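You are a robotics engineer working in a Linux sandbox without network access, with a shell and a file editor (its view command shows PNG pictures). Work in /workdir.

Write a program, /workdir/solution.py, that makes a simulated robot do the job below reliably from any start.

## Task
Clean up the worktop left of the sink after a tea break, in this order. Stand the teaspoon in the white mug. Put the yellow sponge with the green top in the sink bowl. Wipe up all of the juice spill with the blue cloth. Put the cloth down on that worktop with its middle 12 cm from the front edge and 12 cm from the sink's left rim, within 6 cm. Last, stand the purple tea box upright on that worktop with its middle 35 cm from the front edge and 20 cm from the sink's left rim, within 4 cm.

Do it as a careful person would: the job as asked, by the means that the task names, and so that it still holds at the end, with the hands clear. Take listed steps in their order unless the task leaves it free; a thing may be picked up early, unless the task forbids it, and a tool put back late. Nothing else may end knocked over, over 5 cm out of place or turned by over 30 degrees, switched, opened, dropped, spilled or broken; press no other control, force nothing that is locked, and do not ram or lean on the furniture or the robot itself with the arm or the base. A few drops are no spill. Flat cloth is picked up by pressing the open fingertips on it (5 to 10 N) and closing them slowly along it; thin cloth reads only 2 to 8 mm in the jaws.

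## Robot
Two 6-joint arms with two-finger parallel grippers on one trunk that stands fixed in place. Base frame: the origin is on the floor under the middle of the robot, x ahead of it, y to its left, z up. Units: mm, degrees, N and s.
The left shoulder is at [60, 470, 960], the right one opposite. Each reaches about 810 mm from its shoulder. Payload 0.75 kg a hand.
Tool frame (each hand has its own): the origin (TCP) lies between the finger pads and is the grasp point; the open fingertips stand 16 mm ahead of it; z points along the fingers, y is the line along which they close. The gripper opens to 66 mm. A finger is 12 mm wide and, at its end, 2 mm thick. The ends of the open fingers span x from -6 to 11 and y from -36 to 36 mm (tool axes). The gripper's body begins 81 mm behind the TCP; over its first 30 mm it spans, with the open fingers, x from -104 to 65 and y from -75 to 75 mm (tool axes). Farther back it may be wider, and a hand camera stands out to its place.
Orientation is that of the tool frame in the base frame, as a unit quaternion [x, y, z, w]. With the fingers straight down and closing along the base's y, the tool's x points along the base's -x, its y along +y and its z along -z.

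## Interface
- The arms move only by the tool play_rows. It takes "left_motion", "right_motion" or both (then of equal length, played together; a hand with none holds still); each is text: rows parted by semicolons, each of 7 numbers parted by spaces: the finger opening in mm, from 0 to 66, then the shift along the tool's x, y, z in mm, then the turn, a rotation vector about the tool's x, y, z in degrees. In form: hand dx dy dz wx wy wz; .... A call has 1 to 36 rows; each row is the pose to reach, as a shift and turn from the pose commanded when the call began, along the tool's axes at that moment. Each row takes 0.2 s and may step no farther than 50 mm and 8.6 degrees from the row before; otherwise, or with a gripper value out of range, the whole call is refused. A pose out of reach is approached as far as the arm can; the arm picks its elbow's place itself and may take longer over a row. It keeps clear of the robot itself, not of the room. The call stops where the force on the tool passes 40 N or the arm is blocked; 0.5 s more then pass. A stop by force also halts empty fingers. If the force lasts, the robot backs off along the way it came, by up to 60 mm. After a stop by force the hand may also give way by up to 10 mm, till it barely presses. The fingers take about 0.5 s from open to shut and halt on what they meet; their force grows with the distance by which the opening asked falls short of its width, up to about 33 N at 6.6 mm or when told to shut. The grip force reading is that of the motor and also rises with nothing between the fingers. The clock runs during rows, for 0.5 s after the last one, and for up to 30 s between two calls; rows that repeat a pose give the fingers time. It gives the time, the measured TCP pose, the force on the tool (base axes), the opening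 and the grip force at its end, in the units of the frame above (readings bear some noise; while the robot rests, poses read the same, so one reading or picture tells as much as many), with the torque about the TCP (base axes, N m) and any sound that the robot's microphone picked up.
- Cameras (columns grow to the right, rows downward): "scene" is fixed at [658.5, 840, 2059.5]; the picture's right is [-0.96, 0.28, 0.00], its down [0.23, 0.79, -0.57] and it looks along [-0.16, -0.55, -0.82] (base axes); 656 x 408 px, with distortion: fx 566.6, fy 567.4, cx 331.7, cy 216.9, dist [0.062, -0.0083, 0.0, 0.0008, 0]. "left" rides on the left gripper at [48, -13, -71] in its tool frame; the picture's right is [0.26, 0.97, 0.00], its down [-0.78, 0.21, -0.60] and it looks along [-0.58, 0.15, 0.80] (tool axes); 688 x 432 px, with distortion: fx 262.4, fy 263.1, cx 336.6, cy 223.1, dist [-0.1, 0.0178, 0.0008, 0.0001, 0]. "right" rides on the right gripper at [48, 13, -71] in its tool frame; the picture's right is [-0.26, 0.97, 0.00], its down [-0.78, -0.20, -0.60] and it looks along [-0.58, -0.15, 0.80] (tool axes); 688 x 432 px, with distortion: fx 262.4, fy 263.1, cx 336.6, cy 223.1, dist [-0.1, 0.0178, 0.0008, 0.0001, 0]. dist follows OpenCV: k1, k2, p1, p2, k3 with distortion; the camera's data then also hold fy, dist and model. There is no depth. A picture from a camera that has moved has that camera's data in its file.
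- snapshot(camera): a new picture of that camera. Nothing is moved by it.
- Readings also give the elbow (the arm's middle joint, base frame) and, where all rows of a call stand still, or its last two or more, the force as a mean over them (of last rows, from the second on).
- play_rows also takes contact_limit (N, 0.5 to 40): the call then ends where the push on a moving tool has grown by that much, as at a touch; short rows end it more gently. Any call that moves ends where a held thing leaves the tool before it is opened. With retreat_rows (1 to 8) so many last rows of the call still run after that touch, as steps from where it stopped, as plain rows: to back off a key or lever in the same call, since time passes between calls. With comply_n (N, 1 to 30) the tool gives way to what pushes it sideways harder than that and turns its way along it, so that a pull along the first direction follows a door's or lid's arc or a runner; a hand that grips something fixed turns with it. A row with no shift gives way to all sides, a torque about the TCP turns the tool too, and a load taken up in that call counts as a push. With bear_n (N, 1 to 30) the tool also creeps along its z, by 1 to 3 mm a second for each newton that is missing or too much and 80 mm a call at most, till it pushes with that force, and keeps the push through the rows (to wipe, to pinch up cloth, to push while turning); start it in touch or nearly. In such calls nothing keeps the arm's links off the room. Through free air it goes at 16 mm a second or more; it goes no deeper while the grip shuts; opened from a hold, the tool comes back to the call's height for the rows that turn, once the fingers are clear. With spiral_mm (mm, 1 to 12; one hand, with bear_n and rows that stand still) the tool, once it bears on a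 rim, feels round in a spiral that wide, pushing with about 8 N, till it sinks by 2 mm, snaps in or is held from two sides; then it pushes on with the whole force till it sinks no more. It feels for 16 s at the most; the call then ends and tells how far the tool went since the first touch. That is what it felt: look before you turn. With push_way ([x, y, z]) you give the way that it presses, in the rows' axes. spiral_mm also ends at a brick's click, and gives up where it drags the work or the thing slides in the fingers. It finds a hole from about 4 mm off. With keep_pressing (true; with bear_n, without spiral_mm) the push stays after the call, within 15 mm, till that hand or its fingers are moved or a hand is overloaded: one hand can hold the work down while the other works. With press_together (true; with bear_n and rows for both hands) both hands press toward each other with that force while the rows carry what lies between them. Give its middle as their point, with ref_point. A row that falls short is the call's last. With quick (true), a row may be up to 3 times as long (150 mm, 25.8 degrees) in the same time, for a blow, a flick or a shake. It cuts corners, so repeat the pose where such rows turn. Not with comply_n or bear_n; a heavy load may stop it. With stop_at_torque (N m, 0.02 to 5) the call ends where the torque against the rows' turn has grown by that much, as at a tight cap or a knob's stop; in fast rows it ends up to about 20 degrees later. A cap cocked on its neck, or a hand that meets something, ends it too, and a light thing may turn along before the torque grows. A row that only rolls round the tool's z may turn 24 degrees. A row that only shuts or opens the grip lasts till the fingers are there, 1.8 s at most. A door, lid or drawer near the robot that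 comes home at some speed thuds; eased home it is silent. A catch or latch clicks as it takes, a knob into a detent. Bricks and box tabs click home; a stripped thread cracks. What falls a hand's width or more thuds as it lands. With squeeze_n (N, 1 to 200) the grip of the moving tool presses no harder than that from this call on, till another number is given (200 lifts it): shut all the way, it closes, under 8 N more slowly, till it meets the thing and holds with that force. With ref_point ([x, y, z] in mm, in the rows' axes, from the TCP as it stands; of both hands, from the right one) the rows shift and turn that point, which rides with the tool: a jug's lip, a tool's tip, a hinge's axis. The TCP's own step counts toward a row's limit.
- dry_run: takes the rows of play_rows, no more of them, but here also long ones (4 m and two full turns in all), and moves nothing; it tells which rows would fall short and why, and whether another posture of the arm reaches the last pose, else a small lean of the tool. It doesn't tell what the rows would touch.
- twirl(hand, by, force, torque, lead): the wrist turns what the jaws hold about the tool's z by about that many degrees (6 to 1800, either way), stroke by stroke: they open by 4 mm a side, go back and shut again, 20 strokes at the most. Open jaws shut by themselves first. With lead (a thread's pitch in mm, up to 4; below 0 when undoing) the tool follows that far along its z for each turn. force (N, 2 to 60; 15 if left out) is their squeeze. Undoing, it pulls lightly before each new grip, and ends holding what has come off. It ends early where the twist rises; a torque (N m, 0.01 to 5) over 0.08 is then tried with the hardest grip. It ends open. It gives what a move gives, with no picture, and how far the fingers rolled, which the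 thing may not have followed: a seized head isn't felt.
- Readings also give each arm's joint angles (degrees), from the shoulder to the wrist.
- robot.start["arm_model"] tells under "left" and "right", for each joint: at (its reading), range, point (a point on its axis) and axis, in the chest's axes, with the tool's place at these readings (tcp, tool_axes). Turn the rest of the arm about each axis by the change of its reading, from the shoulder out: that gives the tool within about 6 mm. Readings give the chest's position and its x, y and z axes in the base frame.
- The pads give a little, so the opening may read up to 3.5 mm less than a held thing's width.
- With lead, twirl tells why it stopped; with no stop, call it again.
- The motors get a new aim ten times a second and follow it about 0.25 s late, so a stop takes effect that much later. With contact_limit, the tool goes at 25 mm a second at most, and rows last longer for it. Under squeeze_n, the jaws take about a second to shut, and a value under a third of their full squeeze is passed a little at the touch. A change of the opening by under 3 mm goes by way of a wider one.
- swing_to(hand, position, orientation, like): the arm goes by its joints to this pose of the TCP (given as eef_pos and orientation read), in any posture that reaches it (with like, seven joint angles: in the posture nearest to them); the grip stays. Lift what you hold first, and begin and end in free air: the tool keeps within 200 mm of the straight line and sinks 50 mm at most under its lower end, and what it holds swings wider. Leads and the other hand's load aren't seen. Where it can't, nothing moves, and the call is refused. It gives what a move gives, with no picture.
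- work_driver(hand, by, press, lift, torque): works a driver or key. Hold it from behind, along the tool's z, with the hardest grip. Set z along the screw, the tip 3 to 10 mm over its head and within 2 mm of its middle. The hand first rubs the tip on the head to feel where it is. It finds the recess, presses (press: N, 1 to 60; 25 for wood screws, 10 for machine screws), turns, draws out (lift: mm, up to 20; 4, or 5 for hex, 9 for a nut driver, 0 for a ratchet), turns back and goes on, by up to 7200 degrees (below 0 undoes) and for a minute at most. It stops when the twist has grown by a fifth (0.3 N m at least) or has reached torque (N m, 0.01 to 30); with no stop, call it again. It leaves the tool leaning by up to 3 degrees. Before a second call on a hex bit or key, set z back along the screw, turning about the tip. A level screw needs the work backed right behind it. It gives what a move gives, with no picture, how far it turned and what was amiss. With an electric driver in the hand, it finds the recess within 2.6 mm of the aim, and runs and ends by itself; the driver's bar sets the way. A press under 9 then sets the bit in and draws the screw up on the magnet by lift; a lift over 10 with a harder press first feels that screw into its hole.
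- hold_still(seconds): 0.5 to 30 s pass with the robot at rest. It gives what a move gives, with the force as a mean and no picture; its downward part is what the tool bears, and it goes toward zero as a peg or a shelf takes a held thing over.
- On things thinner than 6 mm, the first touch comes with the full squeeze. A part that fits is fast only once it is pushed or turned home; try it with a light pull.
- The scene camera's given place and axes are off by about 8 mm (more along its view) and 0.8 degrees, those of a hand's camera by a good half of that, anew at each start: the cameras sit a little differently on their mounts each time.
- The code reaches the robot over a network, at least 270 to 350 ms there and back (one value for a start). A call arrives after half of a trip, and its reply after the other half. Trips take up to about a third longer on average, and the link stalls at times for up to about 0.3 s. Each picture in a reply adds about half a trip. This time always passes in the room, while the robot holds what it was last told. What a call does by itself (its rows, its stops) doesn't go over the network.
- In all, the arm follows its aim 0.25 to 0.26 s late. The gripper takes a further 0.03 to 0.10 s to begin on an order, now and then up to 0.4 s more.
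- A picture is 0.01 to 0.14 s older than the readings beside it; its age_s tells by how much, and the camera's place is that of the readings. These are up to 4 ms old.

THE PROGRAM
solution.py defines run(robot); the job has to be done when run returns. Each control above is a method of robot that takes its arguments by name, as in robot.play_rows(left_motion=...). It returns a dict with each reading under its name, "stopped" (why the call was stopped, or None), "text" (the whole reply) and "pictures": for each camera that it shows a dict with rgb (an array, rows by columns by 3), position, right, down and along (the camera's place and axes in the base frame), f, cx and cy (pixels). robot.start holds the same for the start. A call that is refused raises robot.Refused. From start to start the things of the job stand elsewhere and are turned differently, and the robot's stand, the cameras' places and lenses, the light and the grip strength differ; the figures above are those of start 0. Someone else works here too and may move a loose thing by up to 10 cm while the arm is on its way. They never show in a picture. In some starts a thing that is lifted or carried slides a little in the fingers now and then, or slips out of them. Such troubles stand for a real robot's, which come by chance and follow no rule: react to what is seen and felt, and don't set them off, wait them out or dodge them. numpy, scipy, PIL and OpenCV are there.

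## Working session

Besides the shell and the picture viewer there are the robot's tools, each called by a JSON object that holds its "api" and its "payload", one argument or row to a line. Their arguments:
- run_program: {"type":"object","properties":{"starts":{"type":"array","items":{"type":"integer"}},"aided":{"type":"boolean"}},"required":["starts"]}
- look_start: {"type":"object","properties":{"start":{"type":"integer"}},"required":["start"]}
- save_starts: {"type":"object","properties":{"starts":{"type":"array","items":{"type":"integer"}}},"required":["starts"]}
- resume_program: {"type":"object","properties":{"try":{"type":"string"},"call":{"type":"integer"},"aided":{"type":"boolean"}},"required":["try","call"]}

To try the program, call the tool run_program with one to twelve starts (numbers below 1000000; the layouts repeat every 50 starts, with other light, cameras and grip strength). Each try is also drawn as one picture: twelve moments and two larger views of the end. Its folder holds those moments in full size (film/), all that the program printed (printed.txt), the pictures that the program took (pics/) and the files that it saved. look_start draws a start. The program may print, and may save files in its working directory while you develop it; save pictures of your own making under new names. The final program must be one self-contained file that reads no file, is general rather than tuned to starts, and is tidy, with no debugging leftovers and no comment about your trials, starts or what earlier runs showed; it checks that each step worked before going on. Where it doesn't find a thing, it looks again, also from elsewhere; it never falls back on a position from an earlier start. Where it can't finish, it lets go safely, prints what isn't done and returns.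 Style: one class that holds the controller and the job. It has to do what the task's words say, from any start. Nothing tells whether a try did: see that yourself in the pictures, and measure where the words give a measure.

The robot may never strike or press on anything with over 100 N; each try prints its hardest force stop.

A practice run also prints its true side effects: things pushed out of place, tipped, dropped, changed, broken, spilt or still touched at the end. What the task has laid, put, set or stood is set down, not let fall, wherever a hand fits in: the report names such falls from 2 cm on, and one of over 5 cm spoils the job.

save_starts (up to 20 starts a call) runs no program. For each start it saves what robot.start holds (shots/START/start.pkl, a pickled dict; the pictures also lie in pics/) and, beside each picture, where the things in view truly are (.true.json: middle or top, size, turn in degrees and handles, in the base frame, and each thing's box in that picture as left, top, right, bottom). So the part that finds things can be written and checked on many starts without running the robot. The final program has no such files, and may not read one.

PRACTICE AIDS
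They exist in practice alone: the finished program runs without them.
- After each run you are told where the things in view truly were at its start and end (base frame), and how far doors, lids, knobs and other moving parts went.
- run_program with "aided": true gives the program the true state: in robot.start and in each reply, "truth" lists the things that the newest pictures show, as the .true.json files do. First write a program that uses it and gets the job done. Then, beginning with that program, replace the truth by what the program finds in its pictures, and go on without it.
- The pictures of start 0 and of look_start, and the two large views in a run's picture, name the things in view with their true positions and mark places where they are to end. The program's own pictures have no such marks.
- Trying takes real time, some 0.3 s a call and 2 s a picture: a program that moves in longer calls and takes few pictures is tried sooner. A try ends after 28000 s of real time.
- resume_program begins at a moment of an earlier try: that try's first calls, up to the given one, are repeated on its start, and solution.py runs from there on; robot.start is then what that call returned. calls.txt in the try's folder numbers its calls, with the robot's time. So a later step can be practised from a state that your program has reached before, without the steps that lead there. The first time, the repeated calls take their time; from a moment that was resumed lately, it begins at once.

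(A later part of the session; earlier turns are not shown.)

{"api": "run_program", "payload": {
  "starts": [0,3,4,5,6,7,9,11,12,15,17,19],
  "aided": true
}}

```text
start 0: the program crashed; ended at 84 s after 43 calls; force stops 0; side effects: none; picture: runs/012_start0/film.png
truly, at the start (base frame, mm): teaspoon middle [510.0, 293.0, 857.0], turned -106.0 degrees; mug white top [532.0, 424.0, 857.0], turned 177.0 degrees; sponge middle [367.0, 27.0, 866.0]; sink bowl top [676.0, -267.0, 712.0], turned -90.0 degrees; blue cloth middle [394.0, -153.0, 856.0], its own corners [[345.0, -40.0, 851.0], [347.0, -58.0, 860.0], [361.0, -43.0, 857.0], [359.0, -48.0, 855.0]], 27% lying open; tea box middle [386.0, 227.0, 889.0], turned 94.0 degrees; mug middle [514.0, 425.0, 897.0], turned 177.0 degrees
truly, at the end (base frame, mm): teaspoon middle [510.0, 293.0, 857.0], turned -106.0 degrees; mug white top [532.0, 424.0, 857.0], turned 177.0 degrees; sponge middle [367.0, 27.0, 866.0]; sink bowl top [676.0, -267.0, 712.0], turned -90.0 degrees; blue cloth middle [394.0, -153.0, 856.0], its own corners [[345.0, -40.0, 851.0], [347.0, -58.0, 860.0], [361.0, -43.0, 857.0], [359.0, -48.0, 855.0]], 27% lying open; left worktop top [688.0, 580.0, 850.0], turned -90.0 degrees; tea box middle [386.0, 227.0, 889.0], turned 94.0 degrees; mug middle [514.0, 425.0, 897.0], turned 177.0 degrees
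calibrated: 889 of 2061 features agree
Traceback (most recent call last):
  File "solution.py", line 398, in run
    try: experiment(TeaBreakCleaner(r),r)
         ~~~~~~~~~~^^^^^^^^^^^^^^^^^^^^^^
  File "solution.py", line 410, in experiment
    hover(h,np.array([420,-50,1080.]),c.angle(m-[420,-50,0]))
    ~~~~~^^^^^^^^^^^^^^^^^^^^^^^^^^^^^^^^^^^^^^^^^^^^^^^^^^^^
  File "solution.py", line 405, in hover
    if c.posture(h,p,R) is not None: c.move(h,p,R,rest=1); c.look(h); return
                                     ~~~~~~^^^^^^^^^^^^^^
  File "solution.py", line 219, in move
    return self.play(hand, path[1:], **options)
           ~~~~~~~~~^^^^^^^^^^^^^^^^^^^^^^^^^^^
  File "solution.py", line 191, in play
    self.state = self.robot.play_rows(**{hand + "_motion": text}, **options)
                 ~~~~~~~~~~~~~~~~~~~~^^^^^^^^^^^^^^^^^^^^^^^^^^^^^^^^^^^^^^^
  File "solution.py", line 390, in g
    r=f(**k); s.log.append((n,k,r)); s.take(r); return r
Refused: row 2 steps farther than a row can; nothing moved

start 3: the program crashed; ended at 80 s after 42 calls; force stops 0; side effects: none; picture: runs/012_start3/film.png
truly, at the start (base frame, mm): teaspoon middle [487.0, 178.0, 857.0], turned 80.0 degrees; mug white top [594.0, 303.0, 857.0], turned 13.0 degrees; sponge middle [391.0, 80.0, 866.0]; sink bowl top [675.0, -267.0, 712.0], turned -90.0 degrees; blue cloth middle [394.0, -153.0, 856.0], its own corners [[345.0, -40.0, 851.0], [347.0, -58.0, 860.0], [361.0, -43.0, 857.0], [359.0, -48.0, 855.0]], 27% lying open; left worktop top [688.0, 580.0, 850.0], turned -90.0 degrees; tea box middle [371.0, 229.0, 889.0], turned -93.0 degrees; mug middle [611.0, 307.0, 897.0], turned 13.0 degrees
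truly, at the end (base frame, mm): teaspoon middle [487.0, 178.0, 857.0], turned 80.0 degrees; mug white top [594.0, 303.0, 857.0], turned 13.0 degrees; sponge middle [391.0, 80.0, 866.0]; sink bowl top [675.0, -267.0, 712.0], turned -90.0 degrees; blue cloth middle [394.0, -153.0, 856.0], its own corners [[345.0, -40.0, 851.0], [347.0, -58.0, 860.0], [361.0, -43.0, 857.0], [359.0, -48.0, 855.0]], 27% lying open; left worktop top [688.0, 580.0, 850.0], turned -90.0 degrees; tea box middle [371.0, 229.0, 889.0], turned -93.0 degrees; mug middle [611.0, 307.0, 897.0], turned 13.0 degrees
calibrated: 984 of 2194 features agree
Traceback (most recent call last):
  File "solution.py", line 398, in run
    try: experiment(TeaBreakCleaner(r),r)
         ~~~~~~~~~~^^^^^^^^^^^^^^^^^^^^^^
  File "solution.py", line 410, in experiment
    hover(h,np.array([420,-50,1080.]),c.angle(m-[420,-50,0]))
    ~~~~~^^^^^^^^^^^^^^^^^^^^^^^^^^^^^^^^^^^^^^^^^^^^^^^^^^^^
  File "solution.py", line 405, in hover
    if c.posture(h,p,R) is not None: c.move(h,p,R,rest=1); c.look(h); return
                                     ~~~~~~^^^^^^^^^^^^^^
  File "solution.py", line 219, in move
    return self.play(hand, path[1:], **options)
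           ~~~~~~~~~^^^^^^^^^^^^^^^^^^^^^^^^^^^
  File "solution.py", line 191, in play
    self.state = self.robot.play_rows(**{hand + "_motion": text}, **options)
                 ~~~~~~~~~~~~~~~~~~~~^^^^^^^^^^^^^^^^^^^^^^^^^^^^^^^^^^^^^^^
  File "solution.py", line 390, in g
    r=f(**k); s.log.append((n,k,r)); s.take(r); return r
Refused: row 2 steps farther than a row can; nothing moved

start 4: the program crashed; ended at 86 s after 43 calls; force stops 0; side effects: none; picture: runs/012_start4/film.png
truly, at the start (base frame, mm): teaspoon middle [490.0, 187.0, 857.0], turned 6.0 degrees; mug white top [534.0, 318.0, 857.0], turned -65.0 degrees; sponge middle [382.0, 2.0, 866.0]; sink bowl top [626.0, -317.0, 712.0], turned -90.0 degrees; blue cloth middle [344.0, -203.0, 856.0], its own corners [[295.0, -90.0, 851.0], [297.0, -108.0, 860.0], [311.0, -93.0, 857.0], [309.0, -98.0, 855.0]], 27% lying open; tea box middle [327.0, 175.0, 889.0], turned -68.0 degrees; sink plug middle [590.0, 830.0, 873.0], turned -90.0 degrees; dish brush middle [595.0, 1015.0, 870.0], turned -85.0 degrees
truly, at the end (base frame, mm): teaspoon middle [490.0, 187.0, 857.0], turned 6.0 degrees; mug white top [534.0, 318.0, 857.0], turned -65.0 degrees; sponge middle [382.0, 2.0, 866.0]; sink bowl top [626.0, -317.0, 712.0], turned -90.0 degrees; blue cloth middle [344.0, -203.0, 856.0], its own corners [[295.0, -90.0, 851.0], [297.0, -108.0, 860.0], [311.0, -93.0, 857.0], [309.0, -98.0, 855.0]], 27% lying open; left worktop top [638.0, 530.0, 850.0], turned -90.0 degrees; tea box middle [327.0, 175.0, 889.0], turned -68.0 degrees; mug middle [542.0, 302.0, 897.0], turned -65.0 degrees
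calibrated: 844 of 1911 features agree
Traceback (most recent call last):
  File "solution.py", line 398, in run
    try: experiment(TeaBreakCleaner(r),r)
         ~~~~~~~~~~^^^^^^^^^^^^^^^^^^^^^^
  File "solution.py", line 410, in experiment
    hover(h,np.array([420,-50,1080.]),c.angle(m-[420,-50,0]))
    ~~~~~^^^^^^^^^^^^^^^^^^^^^^^^^^^^^^^^^^^^^^^^^^^^^^^^^^^^
  File "solution.py", line 405, in hover
    if c.posture(h,p,R) is not None: c.move(h,p,R,rest=1); c.look(h); return
                                     ~~~~~~^^^^^^^^^^^^^^
  File "solution.py", line 219, in move
    return self.play(hand, path[1:], **options)
           ~~~~~~~~~^^^^^^^^^^^^^^^^^^^^^^^^^^^
  File "solution.py", line 191, in play
    self.state = self.robot.play_rows(**{hand + "_motion": text}, **options)
                 ~~~~~~~~~~~~~~~~~~~~^^^^^^^^^^^^^^^^^^^^^^^^^^^^^^^^^^^^^^^
  File "solution.py", line 390, in g
    r=f(**k); s.log.append((n,k,r)); s.take(r); return r
Refused: row 2 steps farther than a row can; nothing moved

start 5: the program crashed; ended at 79 s after 42 calls; force stops 0; side effects: none; picture: runs/012_start5/film.png
truly, at the start (base frame, mm): teaspoon middle [498.0, 224.0, 857.0], turned 158.0 degrees; sponge middle [352.0, -32.0, 866.0]; sink bowl top [625.0, -317.0, 712.0], turned -90.0 degrees; blue cloth middle [344.0, -203.0, 856.0], its own corners [[295.0, -90.0, 851.0], [297.0, -108.0, 860.0], [311.0, -93.0, 857.0], [309.0, -98.0, 855.0]], 27% lying open; left worktop top [638.0, 530.0, 850.0], turned -90.0 degrees; tea box middle [332.0, 153.0, 889.0], turned 111.0 degrees; mug middle [429.0, 351.0, 897.0], turned 88.0 degrees
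truly, at the end (base frame, mm): teaspoon middle [498.0, 224.0, 857.0], turned 158.0 degrees; mug white top [428.0, 333.0, 857.0], turned 88.0 degrees; sponge middle [352.0, -32.0, 866.0]; sink bowl top [625.0, -317.0, 712.0], turned -90.0 degrees; blue cloth middle [344.0, -203.0, 856.0], its own corners [[295.0, -90.0, 851.0], [297.0, -108.0, 860.0], [311.0, -93.0, 857.0], [309.0, -98.0, 855.0]], 27% lying open; left worktop top [638.0, 530.0, 850.0], turned -90.0 degrees; tea box middle [332.0, 153.0, 889.0], turned 111.0 degrees; mug middle [429.0, 351.0, 897.0], turned 88.0 degrees
calibrated: 923 of 2104 features agree
Traceback (most recent call last):
  File "solution.py", line 398, in run
    try: experiment(TeaBreakCleaner(r),r)
         ~~~~~~~~~~^^^^^^^^^^^^^^^^^^^^^^
  File "solution.py", line 410, in experiment
    hover(h,np.array([420,-50,1080.]),c.angle(m-[420,-50,0]))
    ~~~~~^^^^^^^^^^^^^^^^^^^^^^^^^^^^^^^^^^^^^^^^^^^^^^^^^^^^
  File "solution.py", line 405, in hover
    if c.posture(h,p,R) is not None: c.move(h,p,R,rest=1); c.look(h); return
                                     ~~~~~~^^^^^^^^^^^^^^
  File "solution.py", line 219, in move
    return self.play(hand, path[1:], **options)
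           ~~~~~~~~~^^^^^^^^^^^^^^^^^^^^^^^^^^^
  File "solution.py", line 191, in play
    self.state = self.robot.play_rows(**{hand + "_motion": text}, **options)
                 ~~~~~~~~~~~~~~~~~~~~^^^^^^^^^^^^^^^^^^^^^^^^^^^^^^^^^^^^^^^
  File "solution.py", line 390, in g
    r=f(**k); s.log.append((n,k,r)); s.take(r); return r
Refused: row 2 steps farther than a row can; nothing moved

start 6: the program crashed; ended at 81 s after 42 calls; force stops 0; side effects: none; picture: runs/012_start6/film.png
truly, at the start (base frame, mm): teaspoon middle [514.0, 185.0, 857.0], turned -101.0 degrees; mug white top [483.0, 420.0, 857.0], turned 169.0 degrees; sponge middle [326.0, 87.0, 866.0]; sink bowl top [626.0, -267.0, 712.0], turned -90.0 degrees; blue cloth middle [344.0, -153.0, 856.0], its own corners [[295.0, -40.0, 851.0], [297.0, -58.0, 860.0], [311.0, -43.0, 857.0], [309.0, -48.0, 855.0]], 27% lying open; left worktop top [638.0, 580.0, 850.0], turned -90.0 degrees; tea box middle [319.0, 216.0, 889.0], turned -78.0 degrees; mug middle [465.0, 423.0, 897.0], turned 169.0 degrees
truly, at the end (base frame, mm): teaspoon middle [514.0, 185.0, 857.0], turned -101.0 degrees; mug white top [483.0, 420.0, 857.0], turned 169.0 degrees; sponge middle [326.0, 87.0, 866.0]; sink bowl top [626.0, -267.0, 712.0], turned -90.0 degrees; blue cloth middle [344.0, -153.0, 856.0], its own corners [[295.0, -40.0, 851.0], [297.0, -58.0, 860.0], [311.0, -43.0, 857.0], [309.0, -48.0, 855.0]], 27% lying open; left worktop top [638.0, 580.0, 850.0], turned -90.0 degrees; tea box middle [319.0, 216.0, 889.0], turned -78.0 degrees; mug middle [465.0, 423.0, 897.0], turned 169.0 degrees
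truly, parts that move: tap spout turns from 0 (shut) to 100 (open) degrees: 0 at the start, 0 to 0 on the way, 0 at the end
calibrated: 781 of 1909 features agree
Traceback (most recent call last):
  File "solution.py", line 398, in run
    try: experiment(TeaBreakCleaner(r),r)
         ~~~~~~~~~~^^^^^^^^^^^^^^^^^^^^^^
  File "solution.py", line 410, in experiment
    hover(h,np.array([420,-50,1080.]),c.angle(m-[420,-50,0]))
    ~~~~~^^^^^^^^^^^^^^^^^^^^^^^^^^^^^^^^^^^^^^^^^^^^^^^^^^^^
  File "solution.py", line 405, in hover
    if c.posture(h,p,R) is not None: c.move(h,p,R,rest=1); c.look(h); return
                                     ~~~~~~^^^^^^^^^^^^^^
  File "solution.py", line 219, in move
    return self.play(hand, path[1:], **options)
           ~~~~~~~~~^^^^^^^^^^^^^^^^^^^^^^^^^^^
  File "solution.py", line 191, in play
    self.state = self.robot.play_rows(**{hand + "_motion": text}, **options)
                 ~~~~~~~~~~~~~~~~~~~~^^^^^^^^^^^^^^^^^^^^^^^^^^^^^^^^^^^^^^^
  File "solution.py", line 390, in g
    r=f(**k); s.log.append((n,k,r)); s.take(r); return r
Refused: row 2 steps farther than a row can; nothing moved

start 7: the program crashed; ended at 81 s after 42 calls; force stops 0; side effects: none; picture: runs/012_start7/film.png
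truly, at the start (base frame, mm): teaspoon middle [477.0, 83.0, 857.0], turned -113.0 degrees; mug white top [665.0, 377.0, 857.0], turned 76.0 degrees; sponge middle [379.0, 99.0, 866.0]; sink bowl top [675.0, -267.0, 712.0], turned -90.0 degrees; blue cloth middle [394.0, -153.0, 856.0], its own corners [[345.0, -40.0, 851.0], [347.0, -58.0, 860.0], [361.0, -43.0, 857.0], [359.0, -48.0, 855.0]], 27% lying open; tea box middle [446.0, 201.0, 889.0], turned 0.0 degrees
truly, at the end (base frame, mm): teaspoon middle [477.0, 83.0, 857.0], turned -113.0 degrees; sponge middle [379.0, 99.0, 866.0]; sink bowl top [675.0, -267.0, 712.0], turned -90.0 degrees; blue cloth middle [394.0, -153.0, 856.0], its own corners [[345.0, -40.0, 851.0], [347.0, -58.0, 860.0], [361.0, -43.0, 857.0], [359.0, -48.0, 855.0]], 27% lying open; left worktop top [688.0, 580.0, 850.0], turned -90.0 degrees; tea box middle [446.0, 201.0, 889.0], turned 0.0 degrees
calibrated: 1100 of 2398 features agree
Traceback (most recent call last):
  File "solution.py", line 398, in run
    try: experiment(TeaBreakCleaner(r),r)
         ~~~~~~~~~~^^^^^^^^^^^^^^^^^^^^^^
  File "solution.py", line 410, in experiment
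    hover(h,np.array([420,-50,1080.]),c.angle(m-[420,-50,0]))
    ~~~~~^^^^^^^^^^^^^^^^^^^^^^^^^^^^^^^^^^^^^^^^^^^^^^^^^^^^
  File "solution.py", line 405, in hover
    if c.posture(h,p,R) is not None: c.move(h,p,R,rest=1); c.look(h); return
                                     ~~~~~~^^^^^^^^^^^^^^
  File "solution.py", line 219, in move
    return self.play(hand, path[1:], **options)
           ~~~~~~~~~^^^^^^^^^^^^^^^^^^^^^^^^^^^
  File "solution.py", line 191, in play
    self.state = self.robot.play_rows(**{hand + "_motion": text}, **options)
                 ~~~~~~~~~~~~~~~~~~~~^^^^^^^^^^^^^^^^^^^^^^^^^^^^^^^^^^^^^^^
  File "solution.py", line 390, in g
    r=f(**k); s.log.append((n,k,r)); s.take(r); return r
Refused: row 2 steps farther than a row can; nothing moved

start 9: the program crashed; ended at 80 s after 42 calls; force stops 0; side effects: none; picture: runs/012_start9/film.png
truly, at the start (base frame, mm): teaspoon middle [484.0, 105.0, 857.0], turned -174.0 degrees; mug white top [501.0, 291.0, 857.0], turned -20.0 degrees; sponge middle [423.0, 5.0, 866.0]; sink bowl top [626.0, -317.0, 712.0], turned -90.0 degrees; blue cloth middle [344.0, -203.0, 856.0], its own corners [[295.0, -90.0, 851.0], [297.0, -108.0, 860.0], [311.0, -93.0, 857.0], [309.0, -98.0, 855.0]], 27% lying open; left worktop top [638.0, 530.0, 850.0], turned -90.0 degrees; tea box middle [340.0, 170.0, 889.0], turned -90.0 degrees; sink plug middle [580.0, 830.0, 873.0], turned -90.0 degrees; dish brush middle [585.0, 1015.0, 870.0], turned -85.0 degrees
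truly, at the end (base frame, mm): teaspoon middle [484.0, 105.0, 857.0], turned -174.0 degrees; mug white top [501.0, 291.0, 857.0], turned -20.0 degrees; sponge middle [423.0, 5.0, 866.0]; sink bowl top [626.0, -317.0, 712.0], turned -90.0 degrees; blue cloth middle [344.0, -203.0, 856.0], its own corners [[295.0, -90.0, 851.0], [297.0, -108.0, 860.0], [311.0, -93.0, 857.0], [309.0, -98.0, 855.0]], 27% lying open; left worktop top [638.0, 530.0, 850.0], turned -90.0 degrees; tea box middle [340.0, 170.0, 889.0], turned -90.0 degrees; mug middle [518.0, 285.0, 897.0], turned -20.0 degrees
calibrated: 836 of 2087 features agree
Traceback (most recent call last):
  File "solution.py", line 398, in run
    try: experiment(TeaBreakCleaner(r),r)
         ~~~~~~~~~~^^^^^^^^^^^^^^^^^^^^^^
  File "solution.py", line 410, in experiment
    hover(h,np.array([420,-50,1080.]),c.angle(m-[420,-50,0]))
    ~~~~~^^^^^^^^^^^^^^^^^^^^^^^^^^^^^^^^^^^^^^^^^^^^^^^^^^^^
  File "solution.py", line 405, in hover
    if c.posture(h,p,R) is not None: c.move(h,p,R,rest=1); c.look(h); return
                                     ~~~~~~^^^^^^^^^^^^^^
  File "solution.py", line 219, in move
    return self.play(hand, path[1:], **options)
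           ~~~~~~~~~^^^^^^^^^^^^^^^^^^^^^^^^^^^
  File "solution.py", line 191, in play
    self.state = self.robot.play_rows(**{hand + "_motion": text}, **options)
                 ~~~~~~~~~~~~~~~~~~~~^^^^^^^^^^^^^^^^^^^^^^^^^^^^^^^^^^^^^^^
  File "solution.py", line 390, in g
    r=f(**k); s.log.append((n,k,r)); s.take(r); return r
Refused: row 2 steps farther than a row can; nothing moved

start 11: the program crashed; ended at 85 s after 42 calls; force stops 0; side effects: none; picture: runs/012_start11/film.png
truly, at the start (base frame, mm): teaspoon middle [435.0, 103.0, 857.0], turned -130.0 degrees; mug white top [541.0, 300.0, 857.0], turned -4.0 degrees; sponge middle [423.0, -39.0, 866.0]; sink bowl top [625.0, -317.0, 712.0], turned -90.0 degrees; blue cloth middle [344.0, -203.0, 856.0], its own corners [[295.0, -90.0, 851.0], [297.0, -108.0, 860.0], [311.0, -93.0, 857.0], [309.0, -98.0, 855.0]], 27% lying open; left worktop top [638.0, 530.0, 850.0], turned -90.0 degrees; tea box middle [325.0, 170.0, 889.0], turned -90.0 degrees; mug middle [559.0, 299.0, 897.0], turned -4.0 degrees
truly, at the end (base frame, mm): teaspoon middle [435.0, 103.0, 857.0], turned -130.0 degrees; mug white top [541.0, 300.0, 857.0], turned -4.0 degrees; sponge middle [423.0, -39.0, 866.0]; sink bowl top [625.0, -317.0, 712.0], turned -90.0 degrees; blue cloth middle [344.0, -203.0, 856.0], its own corners [[295.0, -90.0, 851.0], [297.0, -108.0, 860.0], [311.0, -93.0, 857.0], [309.0, -98.0, 855.0]], 27% lying open; left worktop top [638.0, 530.0, 850.0], turned -90.0 degrees; tea box middle [325.0, 170.0, 889.0], turned -90.0 degrees; mug middle [559.0, 299.0, 897.0], turned -4.0 degrees
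calibrated: 903 of 2084 features agree
Traceback (most recent call last):
  File "solution.py", line 398, in run
    try: experiment(TeaBreakCleaner(r),r)
         ~~~~~~~~~~^^^^^^^^^^^^^^^^^^^^^^
  File "solution.py", line 410, in experiment
    hover(h,np.array([420,-50,1080.]),c.angle(m-[420,-50,0]))
    ~~~~~^^^^^^^^^^^^^^^^^^^^^^^^^^^^^^^^^^^^^^^^^^^^^^^^^^^^
  File "solution.py", line 405, in hover
    if c.posture(h,p,R) is not None: c.move(h,p,R,rest=1); c.look(h); return
                                     ~~~~~~^^^^^^^^^^^^^^
  File "solution.py", line 219, in move
    return self.play(hand, path[1:], **options)
           ~~~~~~~~~^^^^^^^^^^^^^^^^^^^^^^^^^^^
  File "solution.py", line 191, in play
    self.state = self.robot.play_rows(**{hand + "_motion": text}, **options)
                 ~~~~~~~~~~~~~~~~~~~~^^^^^^^^^^^^^^^^^^^^^^^^^^^^^^^^^^^^^^^
  File "solution.py", line 390, in g
    r=f(**k); s.log.append((n,k,r)); s.take(r); return r
Refused: row 2 steps farther than a row can; nothing moved

start 12: the program crashed; ended at 84 s after 42 calls; force stops 0; side effects: none; picture: runs/012_start12/film.png
truly, at the start (base frame, mm): teaspoon middle [514.0, 14.0, 857.0], turned -90.0 degrees; mug white top [602.0, 270.0, 857.0], turned -61.0 degrees; sponge middle [388.0, 64.0, 866.0]; sink bowl top [625.0, -317.0, 712.0], turned -90.0 degrees; blue cloth middle [344.0, -203.0, 856.0], its own corners [[295.0, -90.0, 851.0], [297.0, -108.0, 860.0], [311.0, -93.0, 857.0], [309.0, -98.0, 855.0]], 27% lying open; left worktop top [638.0, 530.0, 850.0], turned -90.0 degrees; tea box middle [383.0, 176.0, 889.0], turned 174.0 degrees; mug middle [611.0, 254.0, 897.0], turned -61.0 degrees
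truly, at the end (base frame, mm): teaspoon middle [514.0, 14.0, 857.0], turned -90.0 degrees; mug white top [602.0, 270.0, 857.0], turned -61.0 degrees; sponge middle [388.0, 64.0, 866.0]; sink bowl top [625.0, -317.0, 712.0], turned -90.0 degrees; blue cloth middle [344.0, -203.0, 856.0], its own corners [[295.0, -90.0, 851.0], [297.0, -108.0, 860.0], [311.0, -93.0, 857.0], [309.0, -98.0, 855.0]], 27% lying open; left worktop top [638.0, 530.0, 850.0], turned -90.0 degrees; tea box middle [383.0, 176.0, 889.0], turned 174.0 degrees
calibrated: 813 of 1890 features agree
Traceback (most recent call last):
  File "solution.py", line 398, in run
    try: experiment(TeaBreakCleaner(r),r)
         ~~~~~~~~~~^^^^^^^^^^^^^^^^^^^^^^
  File "solution.py", line 410, in experiment
    hover(h,np.array([420,-50,1080.]),c.angle(m-[420,-50,0]))
    ~~~~~^^^^^^^^^^^^^^^^^^^^^^^^^^^^^^^^^^^^^^^^^^^^^^^^^^^^
  File "solution.py", line 405, in hover
    if c.posture(h,p,R) is not None: c.move(h,p,R,rest=1); c.look(h); return
                                     ~~~~~~^^^^^^^^^^^^^^
  File "solution.py", line 219, in move
    return self.play(hand, path[1:], **options)
           ~~~~~~~~~^^^^^^^^^^^^^^^^^^^^^^^^^^^
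  File "solution.py", line 191, in play
    self.state = self.robot.play_rows(**{hand + "_motion": text}, **options)
                 ~~~~~~~~~~~~~~~~~~~~^^^^^^^^^^^^^^^^^^^^^^^^^^^^^^^^^^^^^^^
  File "solution.py", line 390, in g
    r=f(**k); s.log.append((n,k,r)); s.take(r); return r
Refused: row 2 steps farther than a row can; nothing moved

start 15: the program crashed; ended at 81 s after 42 calls; force stops 0; side effects: none; picture: runs/012_start15/film.png
truly, at the start (base frame, mm): teaspoon middle [411.0, 175.0, 857.0], turned 97.0 degrees; mug white top [565.0, 340.0, 857.0], turned 21.0 degrees; sponge middle [350.0, 22.0, 866.0]; sink bowl top [626.0, -317.0, 712.0], turned -90.0 degrees; blue cloth middle [344.0, -203.0, 856.0], its own corners [[295.0, -90.0, 851.0], [297.0, -108.0, 860.0], [311.0, -93.0, 857.0], [309.0, -98.0, 855.0]], 27% lying open; left worktop top [638.0, 530.0, 850.0], turned -90.0 degrees; tea box middle [327.0, 170.0, 889.0], turned -90.0 degrees; mug middle [582.0, 347.0, 897.0], turned 21.0 degrees
truly, at the end (base frame, mm): teaspoon middle [411.0, 175.0, 857.0], turned 97.0 degrees; mug white top [565.0, 340.0, 857.0], turned 21.0 degrees; sponge middle [350.0, 22.0, 866.0]; sink bowl top [626.0, -317.0, 712.0], turned -90.0 degrees; blue cloth middle [344.0, -203.0, 856.0], its own corners [[295.0, -90.0, 851.0], [297.0, -108.0, 860.0], [311.0, -93.0, 857.0], [309.0, -98.0, 855.0]], 27% lying open; left worktop top [638.0, 530.0, 850.0], turned -90.0 degrees; tea box middle [327.0, 170.0, 889.0], turned -90.0 degrees; mug middle [582.0, 347.0, 897.0], turned 21.0 degrees
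calibrated: 762 of 1773 features agree
Traceback (most recent call last):
  File "solution.py", line 398, in run
    try: experiment(TeaBreakCleaner(r),r)
         ~~~~~~~~~~^^^^^^^^^^^^^^^^^^^^^^
  File "solution.py", line 410, in experiment
    hover(h,np.array([420,-50,1080.]),c.angle(m-[420,-50,0]))
    ~~~~~^^^^^^^^^^^^^^^^^^^^^^^^^^^^^^^^^^^^^^^^^^^^^^^^^^^^
  File "solution.py", line 405, in hover
    if c.posture(h,p,R) is not None: c.move(h,p,R,rest=1); c.look(h); return
                                     ~~~~~~^^^^^^^^^^^^^^
  File "solution.py", line 219, in move
    return self.play(hand, path[1:], **options)
           ~~~~~~~~~^^^^^^^^^^^^^^^^^^^^^^^^^^^
  File "solution.py", line 191, in play
    self.state = self.robot.play_rows(**{hand + "_motion": text}, **options)
                 ~~~~~~~~~~~~~~~~~~~~^^^^^^^^^^^^^^^^^^^^^^^^^^^^^^^^^^^^^^^
  File "solution.py", line 390, in g
    r=f(**k); s.log.append((n,k,r)); s.take(r); return r
Refused: row 2 steps farther than a row can; nothing moved

start 17: the program crashed; ended at 80 s after 42 calls; force stops 0; side effects: none; picture: runs/012_start17/film.png
truly, at the start (base frame, mm): teaspoon middle [468.0, 104.0, 857.0], turned -173.0 degrees; sponge middle [389.0, -10.0, 866.0]; sink bowl top [626.0, -317.0, 712.0], turned -90.0 degrees; blue cloth middle [344.0, -203.0, 856.0], its own corners [[295.0, -90.0, 851.0], [297.0, -108.0, 860.0], [311.0, -93.0, 857.0], [309.0, -98.0, 855.0]], 27% lying open; left worktop top [638.0, 530.0, 850.0], turned -90.0 degrees; tea box middle [329.0, 147.0, 889.0], turned -109.0 degrees; mug middle [433.0, 412.0, 897.0], turned 168.0 degrees
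truly, at the end (base frame, mm): teaspoon middle [468.0, 104.0, 857.0], turned -173.0 degrees; mug white top [451.0, 408.0, 857.0], turned 168.0 degrees; sponge middle [389.0, -10.0, 866.0]; sink bowl top [626.0, -317.0, 712.0], turned -90.0 degrees; blue cloth middle [344.0, -203.0, 856.0], its own corners [[295.0, -90.0, 851.0], [297.0, -108.0, 860.0], [311.0, -93.0, 857.0], [309.0, -98.0, 855.0]], 27% lying open; left worktop top [638.0, 530.0, 850.0], turned -90.0 degrees; tea box middle [329.0, 147.0, 889.0], turned -109.0 degrees; mug middle [433.0, 412.0, 897.0], turned 168.0 degrees
calibrated: 744 of 1720 features agree
Traceback (most recent call last):
  File "solution.py", line 398, in run
    try: experiment(TeaBreakCleaner(r),r)
         ~~~~~~~~~~^^^^^^^^^^^^^^^^^^^^^^
  File "solution.py", line 410, in experiment
    hover(h,np.array([420,-50,1080.]),c.angle(m-[420,-50,0]))
    ~~~~~^^^^^^^^^^^^^^^^^^^^^^^^^^^^^^^^^^^^^^^^^^^^^^^^^^^^
  File "solution.py", line 405, in hover
    if c.posture(h,p,R) is not None: c.move(h,p,R,rest=1); c.look(h); return
                                     ~~~~~~^^^^^^^^^^^^^^
  File "solution.py", line 219, in move
    return self.play(hand, path[1:], **options)
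           ~~~~~~~~~^^^^^^^^^^^^^^^^^^^^^^^^^^^
  File "solution.py", line 191, in play
    self.state = self.robot.play_rows(**{hand + "_motion": text}, **options)
                 ~~~~~~~~~~~~~~~~~~~~^^^^^^^^^^^^^^^^^^^^^^^^^^^^^^^^^^^^^^^
  File "solution.py", line 390, in g
    r=f(**k); s.log.append((n,k,r)); s.take(r); return r
Refused: row 2 steps farther than a row can; nothing moved

start 19: the program crashed; ended at 86 s after 43 calls; force stops 0; side effects: none; picture: runs/012_start19/film.png
truly, at the start (base frame, mm): teaspoon middle [478.0, 105.0, 857.0], turned -106.0 degrees; mug white top [382.0, 304.0, 857.0], turned 21.0 degrees; sponge middle [447.0, -21.0, 866.0]; sink bowl top [625.0, -317.0, 712.0], turned -90.0 degrees; blue cloth middle [344.0, -203.0, 856.0], its own corners [[295.0, -90.0, 851.0], [297.0, -108.0, 860.0], [311.0, -93.0, 857.0], [309.0, -98.0, 855.0]], 27% lying open; left worktop top [638.0, 530.0, 850.0], turned -90.0 degrees; tea box middle [350.0, 107.0, 889.0], turned -127.0 degrees; mug middle [399.0, 310.0, 897.0], turned 21.0 degrees
truly, at the end (base frame, mm): teaspoon middle [478.0, 105.0, 857.0], turned -106.0 degrees; mug white top [382.0, 304.0, 857.0], turned 21.0 degrees; sponge middle [447.0, -21.0, 866.0]; sink bowl top [625.0, -317.0, 712.0], turned -90.0 degrees; blue cloth middle [344.0, -203.0, 856.0], its own corners [[295.0, -90.0, 851.0], [297.0, -108.0, 860.0], [311.0, -93.0, 857.0], [309.0, -98.0, 855.0]], 27% lying open; tea box middle [350.0, 107.0, 889.0], turned -127.0 degrees; mug middle [399.0, 310.0, 897.0], turned 21.0 degrees
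calibrated: 934 of 2198 features agree
Traceback (most recent call last):
  File "solution.py", line 398, in run
    try: experiment(TeaBreakCleaner(r),r)
         ~~~~~~~~~~^^^^^^^^^^^^^^^^^^^^^^
  File "solution.py", line 410, in experiment
    hover(h,np.array([420,-50,1080.]),c.angle(m-[420,-50,0]))
    ~~~~~^^^^^^^^^^^^^^^^^^^^^^^^^^^^^^^^^^^^^^^^^^^^^^^^^^^^
  File "solution.py", line 405, in hover
    if c.posture(h,p,R) is not None: c.move(h,p,R,rest=1); c.look(h); return
                                     ~~~~~~^^^^^^^^^^^^^^
  File "solution.py", line 219, in move
    return self.play(hand, path[1:], **options)
           ~~~~~~~~~^^^^^^^^^^^^^^^^^^^^^^^^^^^
  File "solution.py", line 191, in play
    self.state = self.robot.play_rows(**{hand + "_motion": text}, **options)
                 ~~~~~~~~~~~~~~~~~~~~^^^^^^^^^^^^^^^^^^^^^^^^^^^^^^^^^^^^^^^
  File "solution.py", line 390, in g
    r=f(**k); s.log.append((n,k,r)); s.take(r); return r
Refused: row 2 steps farther than a row can; nothing moved
```

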